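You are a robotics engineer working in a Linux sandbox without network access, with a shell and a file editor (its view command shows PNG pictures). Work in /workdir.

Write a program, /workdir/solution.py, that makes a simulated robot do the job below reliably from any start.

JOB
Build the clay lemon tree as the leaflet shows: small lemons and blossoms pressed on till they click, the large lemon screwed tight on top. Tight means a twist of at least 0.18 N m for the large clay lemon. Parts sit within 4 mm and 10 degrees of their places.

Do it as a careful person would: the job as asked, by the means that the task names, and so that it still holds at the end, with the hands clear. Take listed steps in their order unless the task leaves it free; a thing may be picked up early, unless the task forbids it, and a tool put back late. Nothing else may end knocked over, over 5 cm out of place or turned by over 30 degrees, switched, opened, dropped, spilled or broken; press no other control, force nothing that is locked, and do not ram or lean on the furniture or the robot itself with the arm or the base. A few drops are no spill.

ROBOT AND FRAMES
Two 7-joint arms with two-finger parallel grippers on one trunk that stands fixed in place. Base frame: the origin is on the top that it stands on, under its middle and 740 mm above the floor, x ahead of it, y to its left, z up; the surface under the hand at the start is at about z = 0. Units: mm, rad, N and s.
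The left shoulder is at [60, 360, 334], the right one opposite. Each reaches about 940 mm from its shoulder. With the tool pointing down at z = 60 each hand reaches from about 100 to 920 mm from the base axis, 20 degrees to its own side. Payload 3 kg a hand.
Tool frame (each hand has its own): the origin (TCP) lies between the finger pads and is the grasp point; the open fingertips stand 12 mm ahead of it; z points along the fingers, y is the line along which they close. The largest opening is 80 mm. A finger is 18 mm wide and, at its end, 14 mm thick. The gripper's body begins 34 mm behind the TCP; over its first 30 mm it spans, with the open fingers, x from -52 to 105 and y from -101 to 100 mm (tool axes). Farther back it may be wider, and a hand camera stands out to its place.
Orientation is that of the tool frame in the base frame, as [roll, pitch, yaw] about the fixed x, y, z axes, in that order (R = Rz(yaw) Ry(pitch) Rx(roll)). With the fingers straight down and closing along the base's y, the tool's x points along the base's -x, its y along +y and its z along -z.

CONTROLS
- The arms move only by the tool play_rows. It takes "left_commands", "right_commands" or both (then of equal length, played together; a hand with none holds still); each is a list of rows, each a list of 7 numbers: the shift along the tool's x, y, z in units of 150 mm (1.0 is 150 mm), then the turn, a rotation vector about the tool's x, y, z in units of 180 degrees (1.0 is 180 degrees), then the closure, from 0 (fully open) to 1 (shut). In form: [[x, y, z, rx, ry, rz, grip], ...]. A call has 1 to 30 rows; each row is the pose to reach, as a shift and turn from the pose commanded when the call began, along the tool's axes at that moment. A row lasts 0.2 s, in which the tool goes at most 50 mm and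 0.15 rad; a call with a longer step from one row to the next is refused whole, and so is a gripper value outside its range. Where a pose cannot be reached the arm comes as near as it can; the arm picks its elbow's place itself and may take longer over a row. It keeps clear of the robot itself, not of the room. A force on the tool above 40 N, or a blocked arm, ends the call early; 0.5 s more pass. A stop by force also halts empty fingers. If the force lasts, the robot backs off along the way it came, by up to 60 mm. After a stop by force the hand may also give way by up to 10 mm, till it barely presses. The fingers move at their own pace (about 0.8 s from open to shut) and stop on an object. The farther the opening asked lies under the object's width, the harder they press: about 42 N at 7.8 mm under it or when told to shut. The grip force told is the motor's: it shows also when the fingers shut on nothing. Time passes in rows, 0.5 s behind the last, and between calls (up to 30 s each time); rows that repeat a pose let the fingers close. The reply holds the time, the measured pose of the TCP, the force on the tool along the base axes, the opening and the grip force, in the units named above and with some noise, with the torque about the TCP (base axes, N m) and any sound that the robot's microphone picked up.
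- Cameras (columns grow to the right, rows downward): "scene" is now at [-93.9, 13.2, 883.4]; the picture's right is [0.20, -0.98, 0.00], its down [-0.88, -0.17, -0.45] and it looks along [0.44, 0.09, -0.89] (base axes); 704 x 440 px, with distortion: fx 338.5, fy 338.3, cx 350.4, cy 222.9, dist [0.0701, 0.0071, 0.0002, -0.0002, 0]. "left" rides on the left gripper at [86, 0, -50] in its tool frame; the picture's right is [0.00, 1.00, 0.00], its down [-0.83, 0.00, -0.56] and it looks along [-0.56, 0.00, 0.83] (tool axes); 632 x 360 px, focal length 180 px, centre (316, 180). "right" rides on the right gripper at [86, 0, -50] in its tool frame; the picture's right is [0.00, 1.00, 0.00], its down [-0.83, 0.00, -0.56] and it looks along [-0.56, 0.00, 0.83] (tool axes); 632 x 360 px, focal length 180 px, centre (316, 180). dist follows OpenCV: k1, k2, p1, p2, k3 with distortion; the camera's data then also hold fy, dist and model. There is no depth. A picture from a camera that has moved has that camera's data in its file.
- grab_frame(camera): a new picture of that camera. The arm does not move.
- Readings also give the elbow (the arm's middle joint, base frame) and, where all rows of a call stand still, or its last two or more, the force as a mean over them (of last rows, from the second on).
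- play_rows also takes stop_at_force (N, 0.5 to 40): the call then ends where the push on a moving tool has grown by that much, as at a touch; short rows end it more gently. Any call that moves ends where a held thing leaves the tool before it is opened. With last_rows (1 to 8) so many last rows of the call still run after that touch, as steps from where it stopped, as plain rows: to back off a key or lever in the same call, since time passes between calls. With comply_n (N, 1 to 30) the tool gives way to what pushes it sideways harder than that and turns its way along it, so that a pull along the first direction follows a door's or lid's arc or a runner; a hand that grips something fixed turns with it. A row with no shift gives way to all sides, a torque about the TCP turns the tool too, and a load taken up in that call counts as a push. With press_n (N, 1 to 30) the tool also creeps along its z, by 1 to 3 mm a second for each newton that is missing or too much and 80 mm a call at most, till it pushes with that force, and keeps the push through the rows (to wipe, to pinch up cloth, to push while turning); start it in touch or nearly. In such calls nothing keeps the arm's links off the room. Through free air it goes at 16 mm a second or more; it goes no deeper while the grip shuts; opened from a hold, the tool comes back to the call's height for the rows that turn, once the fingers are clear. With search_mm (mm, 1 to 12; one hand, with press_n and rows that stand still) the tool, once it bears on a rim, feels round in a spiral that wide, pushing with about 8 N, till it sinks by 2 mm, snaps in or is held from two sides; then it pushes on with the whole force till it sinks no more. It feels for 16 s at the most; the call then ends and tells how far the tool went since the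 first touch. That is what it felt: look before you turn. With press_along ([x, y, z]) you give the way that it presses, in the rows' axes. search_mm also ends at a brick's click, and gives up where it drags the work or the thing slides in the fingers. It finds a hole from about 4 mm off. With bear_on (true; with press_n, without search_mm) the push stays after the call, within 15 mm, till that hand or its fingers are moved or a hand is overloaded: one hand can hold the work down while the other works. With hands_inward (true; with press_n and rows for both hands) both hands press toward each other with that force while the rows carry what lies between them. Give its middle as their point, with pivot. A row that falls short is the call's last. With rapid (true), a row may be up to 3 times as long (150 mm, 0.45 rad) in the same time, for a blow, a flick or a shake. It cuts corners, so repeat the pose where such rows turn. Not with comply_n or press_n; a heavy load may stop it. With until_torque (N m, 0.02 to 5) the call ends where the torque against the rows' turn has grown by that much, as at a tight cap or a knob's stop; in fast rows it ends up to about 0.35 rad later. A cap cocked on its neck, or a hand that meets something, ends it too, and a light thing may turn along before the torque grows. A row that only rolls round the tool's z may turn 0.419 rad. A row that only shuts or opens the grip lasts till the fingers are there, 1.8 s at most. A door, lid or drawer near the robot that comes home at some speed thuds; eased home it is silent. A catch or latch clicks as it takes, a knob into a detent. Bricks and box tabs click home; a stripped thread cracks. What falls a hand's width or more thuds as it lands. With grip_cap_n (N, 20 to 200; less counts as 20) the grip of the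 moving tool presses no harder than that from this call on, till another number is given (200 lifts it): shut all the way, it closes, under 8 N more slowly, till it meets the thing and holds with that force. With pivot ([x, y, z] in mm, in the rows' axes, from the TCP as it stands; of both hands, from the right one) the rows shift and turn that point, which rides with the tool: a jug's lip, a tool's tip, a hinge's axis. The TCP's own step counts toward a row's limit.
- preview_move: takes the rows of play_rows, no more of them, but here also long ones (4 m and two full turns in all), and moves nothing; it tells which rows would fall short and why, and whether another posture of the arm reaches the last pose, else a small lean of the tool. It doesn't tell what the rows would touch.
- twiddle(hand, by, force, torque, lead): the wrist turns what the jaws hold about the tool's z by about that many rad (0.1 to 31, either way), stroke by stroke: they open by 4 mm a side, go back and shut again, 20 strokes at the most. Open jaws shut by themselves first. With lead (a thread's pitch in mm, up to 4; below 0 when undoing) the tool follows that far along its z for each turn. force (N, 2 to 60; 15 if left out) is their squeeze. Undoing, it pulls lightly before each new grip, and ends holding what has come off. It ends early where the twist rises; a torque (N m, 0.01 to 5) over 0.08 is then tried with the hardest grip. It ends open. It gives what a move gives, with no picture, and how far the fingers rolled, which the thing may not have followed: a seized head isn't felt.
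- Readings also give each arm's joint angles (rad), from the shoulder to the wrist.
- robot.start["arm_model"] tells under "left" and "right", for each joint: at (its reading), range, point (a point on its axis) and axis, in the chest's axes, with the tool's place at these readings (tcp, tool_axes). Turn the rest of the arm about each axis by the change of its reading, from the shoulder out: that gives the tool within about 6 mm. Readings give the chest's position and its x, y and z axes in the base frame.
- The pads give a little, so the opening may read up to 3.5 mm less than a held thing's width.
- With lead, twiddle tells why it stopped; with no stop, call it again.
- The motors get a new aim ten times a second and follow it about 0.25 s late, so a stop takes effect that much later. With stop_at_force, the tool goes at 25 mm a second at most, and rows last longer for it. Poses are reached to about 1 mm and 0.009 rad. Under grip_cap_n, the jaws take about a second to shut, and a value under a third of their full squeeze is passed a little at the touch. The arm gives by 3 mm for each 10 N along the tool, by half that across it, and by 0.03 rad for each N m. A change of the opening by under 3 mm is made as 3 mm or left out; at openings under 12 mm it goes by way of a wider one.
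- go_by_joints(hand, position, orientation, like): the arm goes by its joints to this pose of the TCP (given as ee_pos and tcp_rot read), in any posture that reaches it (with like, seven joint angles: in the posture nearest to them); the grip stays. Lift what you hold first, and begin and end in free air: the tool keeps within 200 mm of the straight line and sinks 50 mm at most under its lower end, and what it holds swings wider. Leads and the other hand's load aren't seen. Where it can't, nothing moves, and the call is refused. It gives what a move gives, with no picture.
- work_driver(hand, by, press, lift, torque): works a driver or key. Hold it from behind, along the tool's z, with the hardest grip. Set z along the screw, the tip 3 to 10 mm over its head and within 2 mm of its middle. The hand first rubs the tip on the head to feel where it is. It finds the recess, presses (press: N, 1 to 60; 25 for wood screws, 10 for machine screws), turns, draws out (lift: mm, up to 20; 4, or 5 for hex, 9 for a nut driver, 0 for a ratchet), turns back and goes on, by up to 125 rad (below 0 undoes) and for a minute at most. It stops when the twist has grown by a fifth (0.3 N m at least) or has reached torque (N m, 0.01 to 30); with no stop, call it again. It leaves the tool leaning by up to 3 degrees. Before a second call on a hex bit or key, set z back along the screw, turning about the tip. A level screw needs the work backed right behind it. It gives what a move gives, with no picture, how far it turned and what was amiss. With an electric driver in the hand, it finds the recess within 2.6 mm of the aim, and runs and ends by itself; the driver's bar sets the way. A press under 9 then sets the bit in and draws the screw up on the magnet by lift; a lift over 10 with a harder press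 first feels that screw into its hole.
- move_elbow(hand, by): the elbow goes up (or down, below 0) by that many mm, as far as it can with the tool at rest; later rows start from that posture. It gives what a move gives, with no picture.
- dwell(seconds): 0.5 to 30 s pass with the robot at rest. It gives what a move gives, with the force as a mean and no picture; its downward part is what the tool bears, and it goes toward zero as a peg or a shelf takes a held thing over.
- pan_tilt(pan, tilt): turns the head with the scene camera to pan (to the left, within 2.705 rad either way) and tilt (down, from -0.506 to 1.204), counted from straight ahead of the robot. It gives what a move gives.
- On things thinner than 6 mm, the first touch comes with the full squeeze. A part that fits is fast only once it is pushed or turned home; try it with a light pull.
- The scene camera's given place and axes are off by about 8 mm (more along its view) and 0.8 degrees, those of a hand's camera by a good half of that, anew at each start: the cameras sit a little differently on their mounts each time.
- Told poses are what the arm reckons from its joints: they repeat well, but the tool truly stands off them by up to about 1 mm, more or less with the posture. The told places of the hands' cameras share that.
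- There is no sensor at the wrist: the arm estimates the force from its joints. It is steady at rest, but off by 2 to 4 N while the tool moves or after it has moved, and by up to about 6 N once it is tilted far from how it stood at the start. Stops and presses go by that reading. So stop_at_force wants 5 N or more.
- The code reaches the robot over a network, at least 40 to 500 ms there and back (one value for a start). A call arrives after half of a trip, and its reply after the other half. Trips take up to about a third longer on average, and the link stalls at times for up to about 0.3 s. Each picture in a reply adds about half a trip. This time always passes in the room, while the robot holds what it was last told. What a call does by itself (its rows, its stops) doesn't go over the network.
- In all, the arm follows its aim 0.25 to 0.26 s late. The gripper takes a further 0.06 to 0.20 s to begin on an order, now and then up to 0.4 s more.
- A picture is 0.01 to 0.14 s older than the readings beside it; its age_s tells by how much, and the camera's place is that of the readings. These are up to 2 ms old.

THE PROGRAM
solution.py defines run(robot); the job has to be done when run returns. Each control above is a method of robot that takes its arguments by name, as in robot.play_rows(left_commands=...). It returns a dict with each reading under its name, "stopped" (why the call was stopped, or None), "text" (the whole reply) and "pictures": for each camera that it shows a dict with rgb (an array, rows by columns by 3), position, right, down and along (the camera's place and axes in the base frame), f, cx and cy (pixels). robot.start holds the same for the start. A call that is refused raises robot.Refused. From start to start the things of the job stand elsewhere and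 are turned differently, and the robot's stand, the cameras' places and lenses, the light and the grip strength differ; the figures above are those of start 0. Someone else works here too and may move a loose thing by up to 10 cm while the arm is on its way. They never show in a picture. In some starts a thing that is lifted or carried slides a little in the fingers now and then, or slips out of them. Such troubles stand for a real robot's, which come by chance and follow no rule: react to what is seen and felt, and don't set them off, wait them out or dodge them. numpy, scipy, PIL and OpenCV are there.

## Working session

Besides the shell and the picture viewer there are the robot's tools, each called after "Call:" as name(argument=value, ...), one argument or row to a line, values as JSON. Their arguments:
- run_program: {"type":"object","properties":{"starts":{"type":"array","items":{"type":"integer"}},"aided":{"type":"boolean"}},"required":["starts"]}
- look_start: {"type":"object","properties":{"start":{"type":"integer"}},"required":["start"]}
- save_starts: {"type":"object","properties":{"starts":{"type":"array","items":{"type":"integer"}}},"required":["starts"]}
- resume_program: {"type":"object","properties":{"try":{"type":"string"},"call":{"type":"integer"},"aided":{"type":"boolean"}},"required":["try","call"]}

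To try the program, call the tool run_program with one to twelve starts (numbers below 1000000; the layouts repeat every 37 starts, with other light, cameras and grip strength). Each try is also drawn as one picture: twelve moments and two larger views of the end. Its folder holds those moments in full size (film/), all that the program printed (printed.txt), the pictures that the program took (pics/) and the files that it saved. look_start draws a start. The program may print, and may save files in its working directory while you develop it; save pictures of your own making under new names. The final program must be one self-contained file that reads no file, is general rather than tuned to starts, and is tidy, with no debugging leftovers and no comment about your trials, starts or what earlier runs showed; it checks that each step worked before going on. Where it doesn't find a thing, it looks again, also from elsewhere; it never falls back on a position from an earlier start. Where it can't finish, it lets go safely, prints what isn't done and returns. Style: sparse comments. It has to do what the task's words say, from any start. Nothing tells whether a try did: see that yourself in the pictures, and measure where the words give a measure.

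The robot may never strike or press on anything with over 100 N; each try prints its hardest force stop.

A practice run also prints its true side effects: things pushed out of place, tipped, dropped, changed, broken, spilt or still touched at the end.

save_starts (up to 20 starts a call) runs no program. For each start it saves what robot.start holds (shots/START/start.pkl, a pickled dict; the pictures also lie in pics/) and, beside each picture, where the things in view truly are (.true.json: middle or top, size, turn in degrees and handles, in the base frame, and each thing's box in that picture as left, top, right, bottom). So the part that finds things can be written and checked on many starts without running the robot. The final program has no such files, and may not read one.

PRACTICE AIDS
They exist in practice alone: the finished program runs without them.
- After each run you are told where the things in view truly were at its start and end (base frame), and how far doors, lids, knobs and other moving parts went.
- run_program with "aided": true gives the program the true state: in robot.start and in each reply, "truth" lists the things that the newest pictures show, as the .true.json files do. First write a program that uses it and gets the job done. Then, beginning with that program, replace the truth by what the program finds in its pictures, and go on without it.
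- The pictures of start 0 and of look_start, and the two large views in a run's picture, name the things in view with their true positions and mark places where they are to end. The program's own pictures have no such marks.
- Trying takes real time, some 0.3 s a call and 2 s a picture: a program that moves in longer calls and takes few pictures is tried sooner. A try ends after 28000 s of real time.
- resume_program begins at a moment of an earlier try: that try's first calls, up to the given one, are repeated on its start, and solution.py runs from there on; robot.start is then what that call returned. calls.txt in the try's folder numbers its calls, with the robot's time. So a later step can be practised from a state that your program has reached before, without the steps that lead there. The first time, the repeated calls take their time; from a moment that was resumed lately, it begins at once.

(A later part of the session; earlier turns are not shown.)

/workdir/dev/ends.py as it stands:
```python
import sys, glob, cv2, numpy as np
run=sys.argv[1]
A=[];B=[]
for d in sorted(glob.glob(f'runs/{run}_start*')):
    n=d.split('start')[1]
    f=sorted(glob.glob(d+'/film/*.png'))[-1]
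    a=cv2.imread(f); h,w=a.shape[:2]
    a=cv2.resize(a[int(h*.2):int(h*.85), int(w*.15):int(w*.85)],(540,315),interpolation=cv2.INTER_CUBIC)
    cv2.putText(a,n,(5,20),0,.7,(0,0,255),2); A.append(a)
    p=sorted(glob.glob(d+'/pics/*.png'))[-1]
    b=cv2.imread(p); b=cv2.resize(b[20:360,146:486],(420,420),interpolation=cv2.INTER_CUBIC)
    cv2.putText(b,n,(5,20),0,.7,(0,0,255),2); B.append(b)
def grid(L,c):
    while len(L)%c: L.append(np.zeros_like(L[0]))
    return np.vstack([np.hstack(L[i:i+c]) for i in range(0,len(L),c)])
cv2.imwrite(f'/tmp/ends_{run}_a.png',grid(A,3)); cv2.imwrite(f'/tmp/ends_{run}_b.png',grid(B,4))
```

View /tmp/ends_052_a.png

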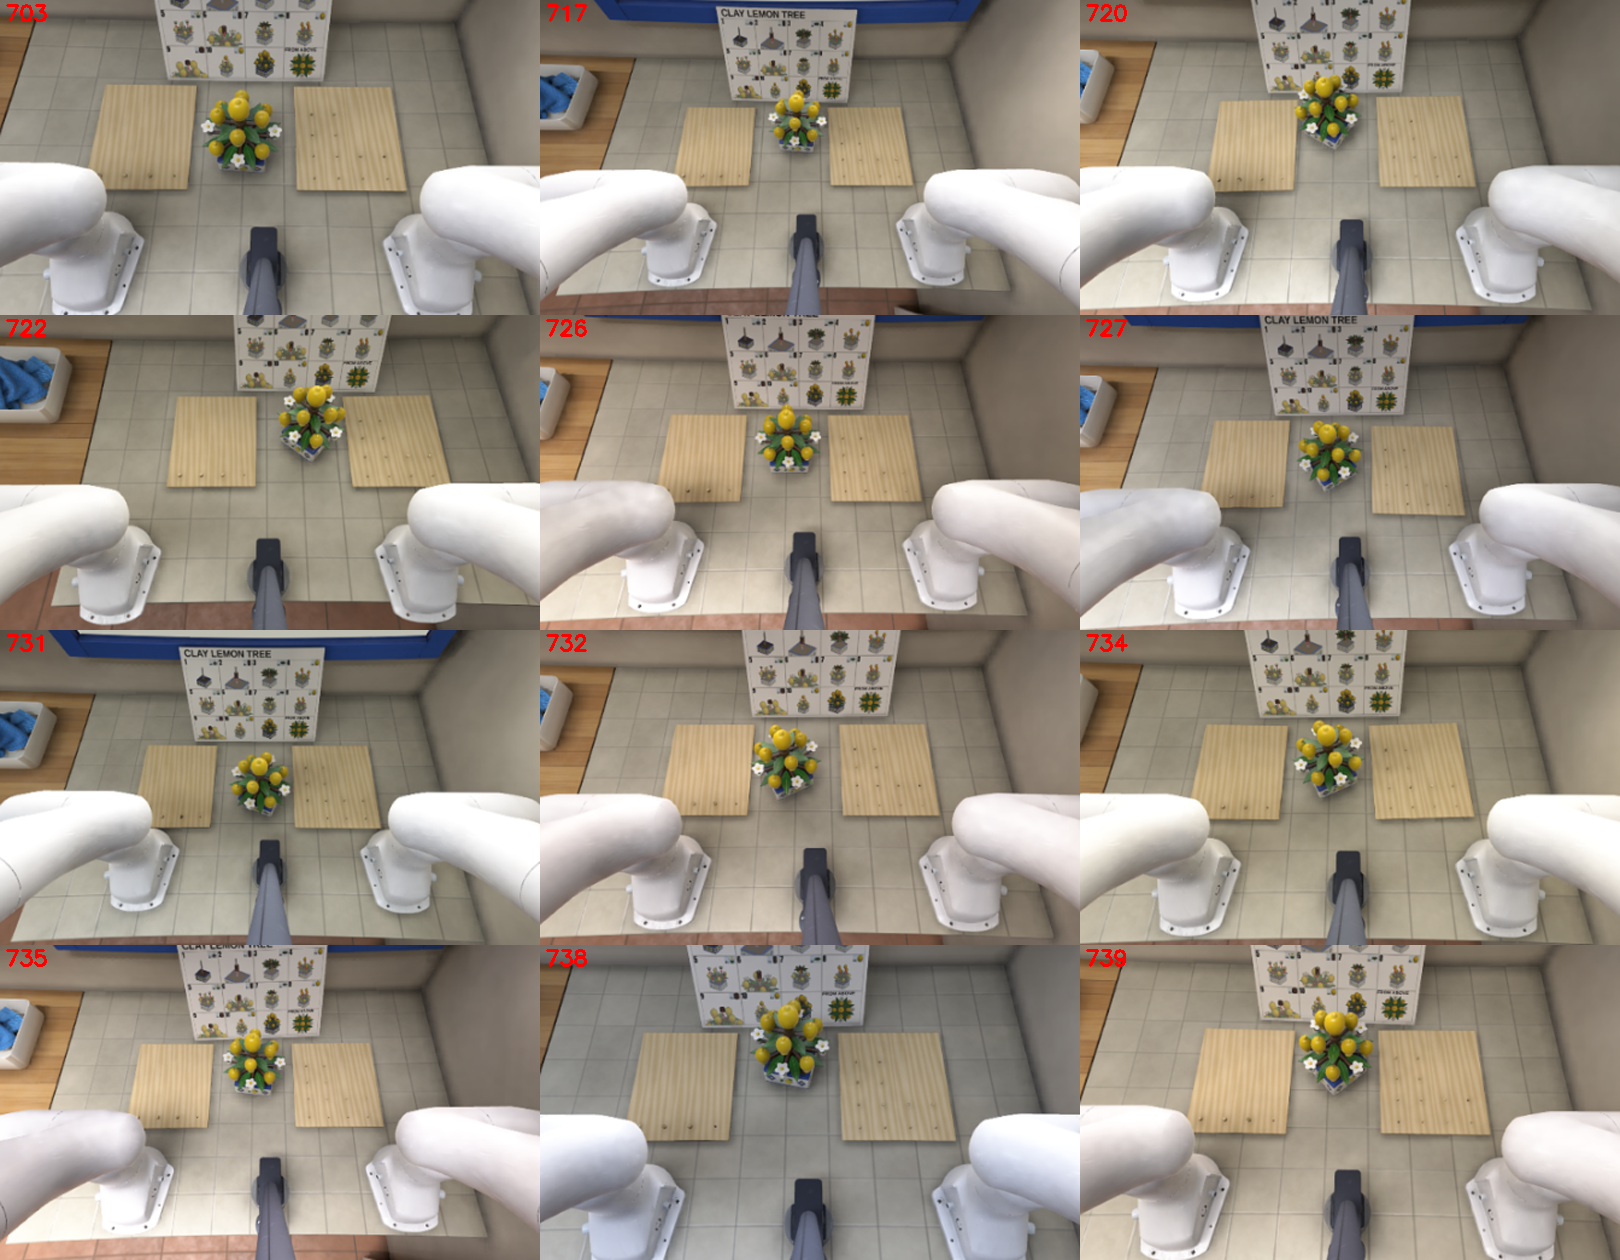

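View /tmp/ends_052_b.png

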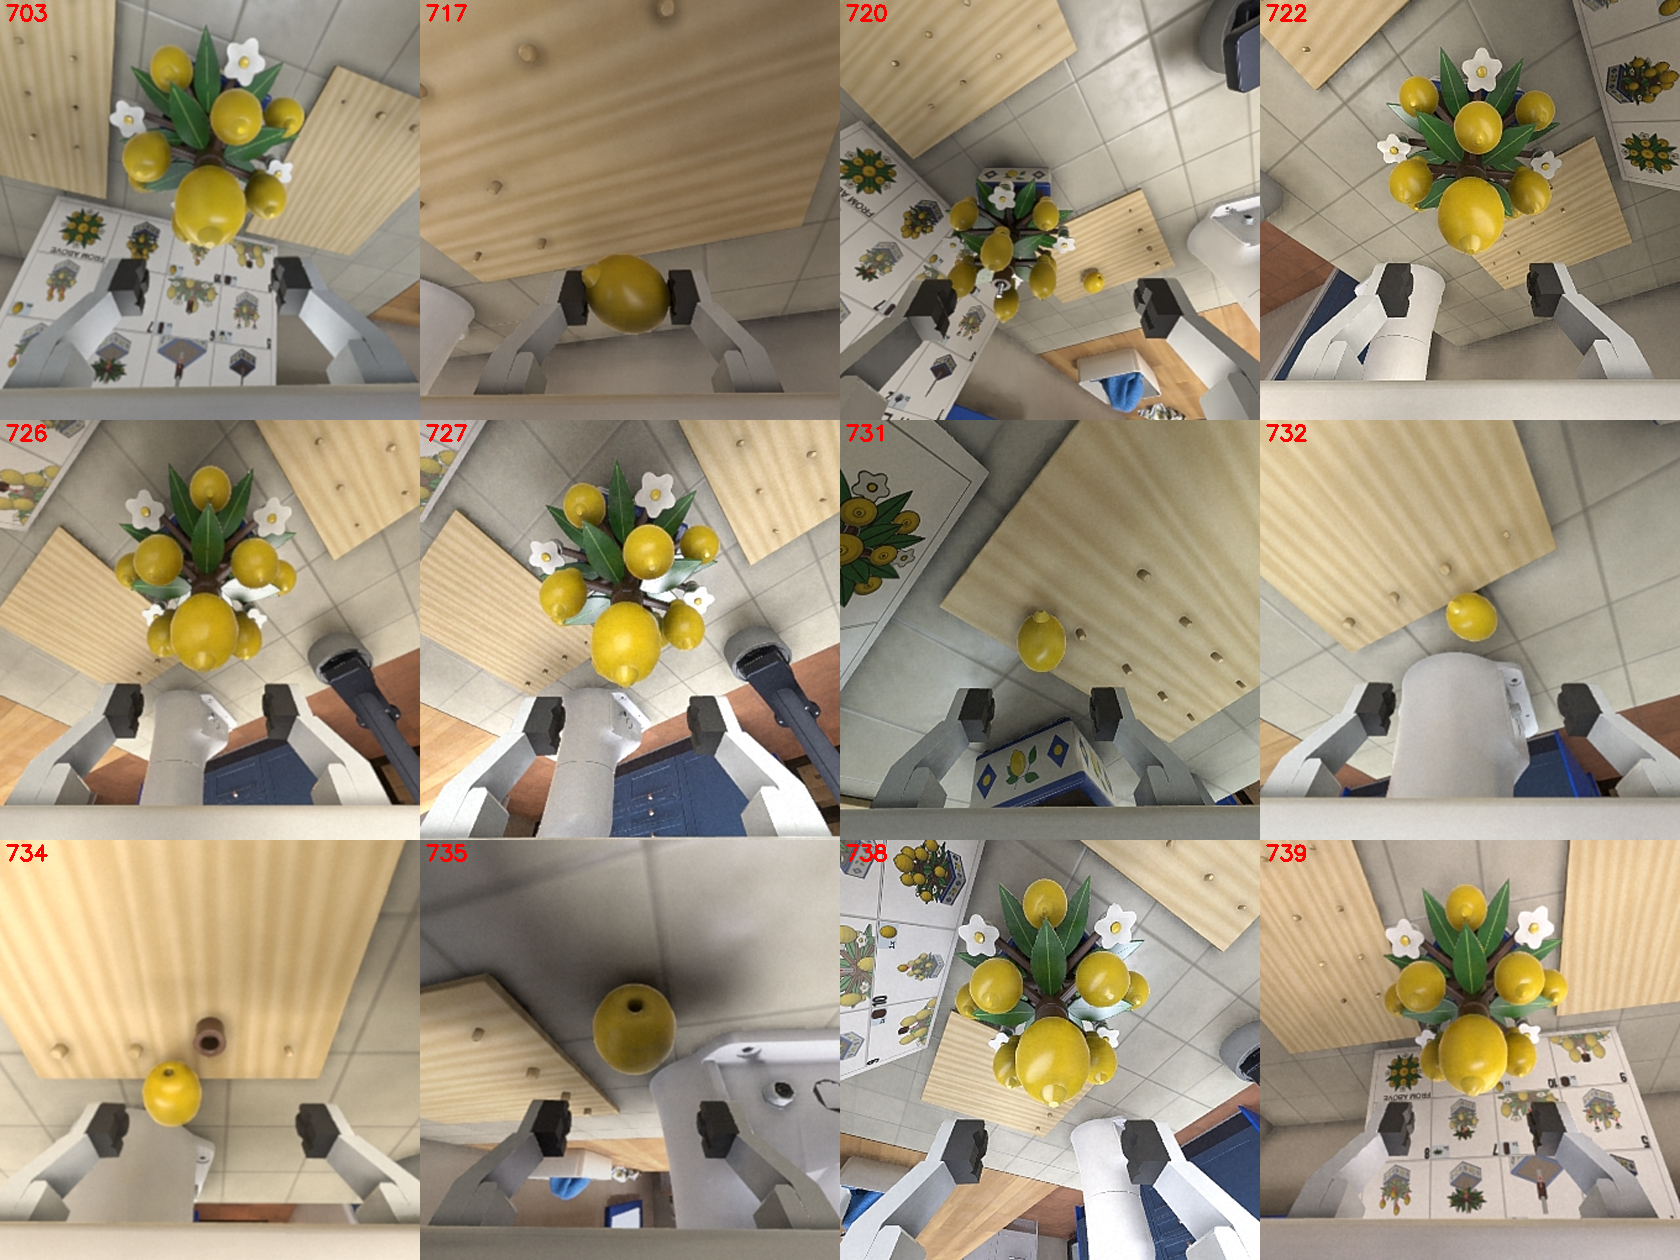

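```bash
cd /workdir && sed -i "s|p=sorted(glob.glob(d+'/pics/\*.png'))\[-1\]|p=sorted(glob.glob(d+'/pics/*.png'),key=lambda s:int(s.split('/')[-1].split('_')[0]))[-1]|" dev/ends.py && python dev/ends.py 052; cat dev/seq.py; cat dev/lib.py
```

```text
# seq.py RUN t0 t1 : calls of an untraced run with picture numbers
import sys,glob,os
run=sys.argv[1]; t0,t1=map(float,sys.argv[2:4])
fs=sorted(glob.glob(run+'/pics/*.png'),key=lambda f:int(os.path.basename(f).split('_')[0]))[3:]
k=0; out=[]; last=0
for l in open(run+'/calls.txt'):
    w=l.split(); n,t,c=int(w[0]),float(w[1]),w[3]
    s={'play_rows':'p%.0f'%(t-last),'go_by_joints':'g','preview_move':'?'}.get(c,c); last=t
    if c=='grab_frame': s=f'[{os.path.basename(fs[k])[:-4].replace("_left","L").replace("_right","R")}@{n},{t:.0f}s]'; k+=1
    if t0<t<t1: out.append(s+('!'+' '.join(w[4:])[:30] if w[4:] else ''))
print(' '.join(out))
import pickle,time,glob,sys,os,json
for _f in sorted(glob.glob('/workdir/src/*.py')): exec(compile(open(_f).read(),_f,'exec'))
MOUNT=Pose((86,0,-50),np.array([[0,-0.8269,-0.5624],[1,0,0],[0,-0.5624,0.8269]]))
_st=pickle.load(open('/workdir/shots/0/start.pkl','rb'))
CH={h:Chain(_st['arm_model'][h],Pose(_st['chest position'],np.array(_st['chest axes']).T)) for h in('left','right')}
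def bodyballs(h,q):
    sd=1 if h=='left' else -1; p,R,pts,ax=CH[h].forward(q); sh=CH[h].points[0]
    return np.vstack([balls(link_points(pts,ax,sd)[0],LINK_RADII),chain_of_balls(sh*(X+Y)+Z*20,sh,62,45)])
def loadview(f,corr=None,bal=None):
    d=pickle.load(open(f,'rb')); v=View(d['pic']); h=d['hand']
    v.tool=v.told@MOUNT.inv(); v.gap=d['state'][h+'_finger_gap']; v.d=d
    v.fingers=hand_screens(v.tool,v.gap); v.screens=[ball_corners(b) for k in CH for b in bodyballs(k,d['state'][k+'_joint angles'])]
    v.adjust(corr or Pose(),np.ones(3) if bal is None else bal)
    return v
def overlay(shape,pose,v,S=5,pad=12,others=(),size=None):
    pts,n,col=outline(shape,pose,v,others)[:3]
    allp=v.project(pose@np.vstack([p for _,p in shape.pieces]))
    x0,y0=np.clip(allp.min(0)-pad,0,(600,330)).astype(int); x1,y1=np.clip(allp.max(0)+pad,20,(632,360)).astype(int)
    x1=max(x1,x0+10);y1=max(y1,y0+10)
    if size: S=size/max(x1-x0,y1-y0)
    im=cv2.resize(v.rgb[y0:y1,x0:x1,::-1],None,fx=S,fy=S,interpolation=cv2.INTER_CUBIC)
    if len(pts):
        for u in v.project(pose@pts):
            cv2.circle(im,tuple(((u-(x0,y0)+.5)*S).astype(int).tolist()),1,(255,0,255),-1)
    return im
def sheet(ims,out,cols):
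    H=max(i.shape[0] for i in ims);W=max(i.shape[1] for i in ims)
    ims=[cv2.copyMakeBorder(i,0,H-i.shape[0],0,W-i.shape[1],0) for i in ims]
    while len(ims)%cols: ims.append(np.zeros_like(ims[0]))
    cv2.imwrite(out,np.vstack([np.hstack(ims[i:i+cols]) for i in range(0,len(ims),cols)]))
def truth(n):
    seen={}
    for c in ('scene','left','right'):
        for t in json.load(open(f'/workdir/shots/{n%37}/pics/000_{c}.true.json'))['things']: seen[(t['name'],tuple(t['centre']))]=t
    return list(seen.values())
SURV={int(d.split('start')[1]):d for d in glob.glob('/workdir/runs/009_*')+glob.glob('/workdir/runs/010_*')}
def survey(n):
    c=f'/tmp/cal{n}.pkl'; cal=pickle.load(open(c,'rb')) if os.path.exists(c) else {}
    out=[]
    for h in('left','right'):
        vs=[loadview(f) for f in sorted(glob.glob(f'{SURV[n]}/c_{h}?.pkl'))]
        if h not in cal: k,d=calibrate(vs); cal[h]=(k.p,k.R,d)
        b=white_balance(vs)
        for v in vs: v.adjust(Pose(*cal[h][:2]),b)
        out+=vs
    pickle.dump(cal,open(c,'wb')); return out
SH={s.name:s for s in list(KIT)+[POT]}
def lv(run,n):
    d=pickle.load(open(f'{run}/v/{n:03d}.pkl','rb')); p,R=d['told']
    v=View(dict(rgb=cv2.imread(f'{run}/v/{n:03d}.png')[...,::-1],f=d['f'],cx=d['centre'][0]+.5,cy=d['centre'][1]+.5,position=p,right=R[:,0],down=R[:,1],along=R[:,2]))
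    v.fingers=d['fingers']; v.screens=[ball_corners(b) for k,q in zip(CH,d['qs']) for b in bodyballs(k,q)]+list(d['screens'])
    v.adjust(Pose(*d['corr']),d['bal']); v.d=d; v.tool=Pose(*d['tool']); v.parts={}; nb=0
    for k,name,p,R in d['parts']:
        if k=='board': sh=BOARDS[int(p[1]<0)]
        else: sh=SH[name]
        v.parts.setdefault(k,[]).append(Part(sh,Pose(p,R)))
    return v
def lsurvey(run,ids,last):
    ref={}
    for n in last: v=lv(run,n); ref[v.d['hand']]=v.d
    vs=[lv(run,n) for n in ids]
    for v in vs: r=ref[v.d['hand']]; v.adjust(Pose(*r['corr']),r['bal'])
    return vs
def load_ck(b,f):
    d=pickle.load(open(f,'rb')); b.room=Room(); b.room.corner=d['corner']; b.room.leaflet=d.get('leaflet',(d['corner'][1]-819,d['corner'][1]-371)); b.loose,b.tree=[],[]
    for k,name,p,R,sc,seat in d['parts']:
        if k=='pot': b.room.pot=Part(POT,Pose(p,R),sc)
        elif k=='board': b.room.boards.append(Part(BOARDS[int(p[1]<d['corner'][1]-600)],Pose(p,R),sc))
        else: getattr(b,k).append(Part(SH[name],Pose(p,R),sc,(b.tree[seat[0]],seat[1]) if seat else (None,None)))
    for a,(p,R,bal) in zip(b.arms,d['arms']): a.correction,a.balance=Pose(p,R),bal
    return d
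def first_survey(run):
    import re
    last=int(re.search(r'< survey v(\d+)',open(run+'/log.txt').read()).group(1)); ck=pickle.load(open(run+'/ck1.pkl','rb'))
    vs=[lv(run,n) for n in range(last+1)]
    for v in vs: p,R,b=ck['arms'][v.d['hand']=='right']; v.adjust(Pose(p,R),b)
    return vs,ck
def rawfiles(run): return sorted(glob.glob(run+'/pics/*.png'),key=lambda f:int(os.path.basename(f).split('_')[0]))
def raw0(f,gap=80):
    d=json.load(open(f[:-4]+'.json')); d['rgb']=cv2.imread(f)[...,::-1]; v=View(d); v.hand='left' if 'left' in os.path.basename(f) else 'right'
    v.tool=v.told@MOUNT.inv(); v.fingers=hand_screens(v.tool,gap); v.adjust(Pose(),np.ones(3)); return v
def raw(run,n,gap=80):
    c='/tmp/rawcal_'+os.path.basename(run)+'.pkl'
    if not os.path.exists(c):
        cal={}
        for h in('left','right'):
            vs=[raw0(f) for f in rawfiles(run)[3:] if h in os.path.basename(f)][:0] or [raw0(f) for f in [f for f in rawfiles(run)[3:] if h in os.path.basename(f)][:6]]
            k,_=calibrate(vs); cal[h]=(k.p,k.R,white_balance(vs))
        pickle.dump(cal,open(c,'wb'))
    v=raw0(glob.glob(f'{run}/pics/{n:03d}_*.png')[0],gap); p,R,b=pickle.load(open(c,'rb'))[v.hand]; v.adjust(Pose(p,R),b); return v
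def ds(x): return f'{x.shape.name} c{x.centre.round(1)} t{np.degrees(x.tilt):.0f} h{np.degrees(np.arctan2(*x.pose.axis[1::-1])):.0f} s{x.score:.2f}'
```

View /tmp/ends_052_b.png

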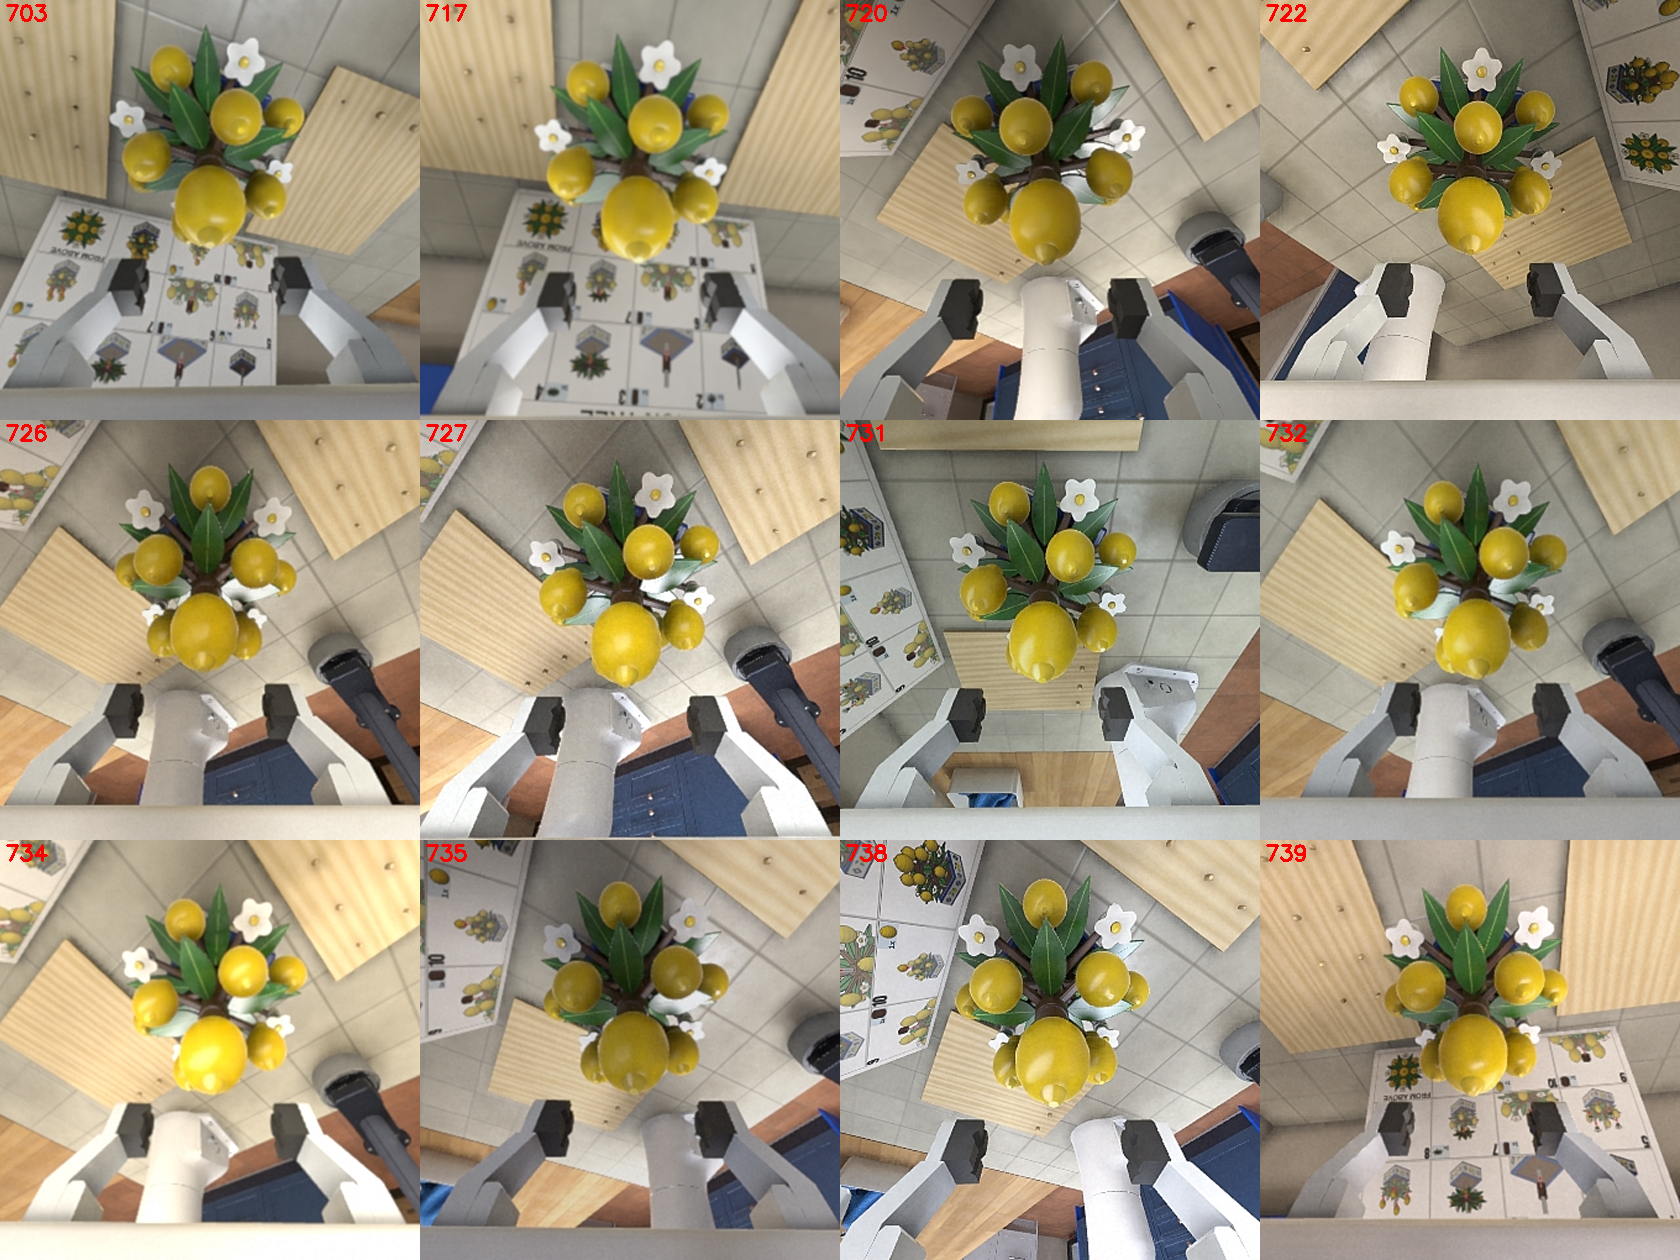

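```bash
cd /workdir && cat runs/052_start720/printed.txt; python dev/seq.py runs/052_start720 150 560 | fold -w 220; echo; grep -v -E "^[0-9]+ [0-9.]+ s [a-z_]+$" runs/052_start7*/calls.txt | head -20; cat dev/mont.py
```

```text
Trying again: the long trunk piece does not lie as it did
Trying again: the large branch did not come up
Trying again: the large lemon is held the wrong way round
The lemon tree is built.
g g g p2 [131R@110,176s] g g p1 [136R@114,183s] p7 g g g g g g g g g g ? p1 [156L@128,215s] p1 g g g g g g g g g g g g g g p1 [184L@145,249s] g p1 [188L@148,253s] p1 g g p1 [193R@153,260s] g p1 [196R@156,262s] g p1 [200R
@159,266s] g p1 [203R@162,272s] g g g g g p1 [211R@169,283s] g g p1 [216R@173,306s] g g p1 [220R@177,313s] p8 g g g g g ? p1 [230L@186,334s] p3 p2 p3 g g ? p1 [239L@194,347s] p1 p1 p6 p1 p2 p1 [247L@201,359s] p6 g g p1 [
252L@206,369s] g g g g g p1 [260R@213,378s] g g g p1 [265R@218,384s] g g p1 [269R@222,392s] p3 g ? p1 [275R@227,398s] p3 p2 p3 g g ? p1 [283R@235,409s] p3 p1 p1 p1 g g p1 [292R@243,420s] g p1 [295R@246,425s] p3 g ? p1 [3
00R@251,430s] p3 p2 p2 p1 g g p1 [309R@259,443s] g p1 [312R@262,445s] g p1 [315R@265,449s] g p1 [318R@268,455s] g p1 [321R@271,459s] g g p1 [325R@275,465s] p1 g g p1 [331L@280,472s] g p1 [334L@283,474s] g g p1 [338L@287,
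482s] g g g g g g p1 [347L@295,493s] g p1 [350L@298,497s] g g p1 [354L@302,514s] g g g g p1 [361R@308,523s] p2 g ? p1 [366R@313,527s] p3 p2 p3 g g ? p1 [374R@321,538s] p2 p3 p1 p2 p1 [380R@327,546s] p3 g g p1 [386R@332,5
54s] g g g

import cv2,sys,numpy as np
# usage: mont.py out cols scale x0,y0,x1,y1|all files...
out,cols,sc,box=sys.argv[1],int(sys.argv[2]),float(sys.argv[3]),sys.argv[4]
ims=[]
for f in sys.argv[5:]:
    im=cv2.imread(f)
    if box!='all':
        x0,y0,x1,y1=map(int,box.split(',')); im=im[y0:y1,x0:x1]
    im=cv2.resize(im,None,fx=sc,fy=sc,interpolation=cv2.INTER_CUBIC if sc>=1 else cv2.INTER_AREA)
    cv2.putText(im,f.split('/')[-1][:-4],(3,12),0,0.45,(0,0,255),1)
    ims.append(im)
H=max(i.shape[0] for i in ims);W=max(i.shape[1] for i in ims)
ims=[cv2.copyMakeBorder(i,0,H-i.shape[0],0,W-i.shape[1],0) for i in ims]
while len(ims)%cols: ims.append(np.zeros_like(ims[0]))
cv2.imwrite(out,np.vstack([np.hstack(ims[i:i+cols]) for i in range(0,len(ims),cols)]))
```

```bash
cd /workdir/runs/052_start720/pics && python /workdir/dev/mont.py /tmp/m.png 3 0.8 all 131_right.png 136_right.png 156_left.png 295_right.png 300_right.png 312_right.png 354_left.png 361_right.png 366_right.png
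```

```text
(no output)
```

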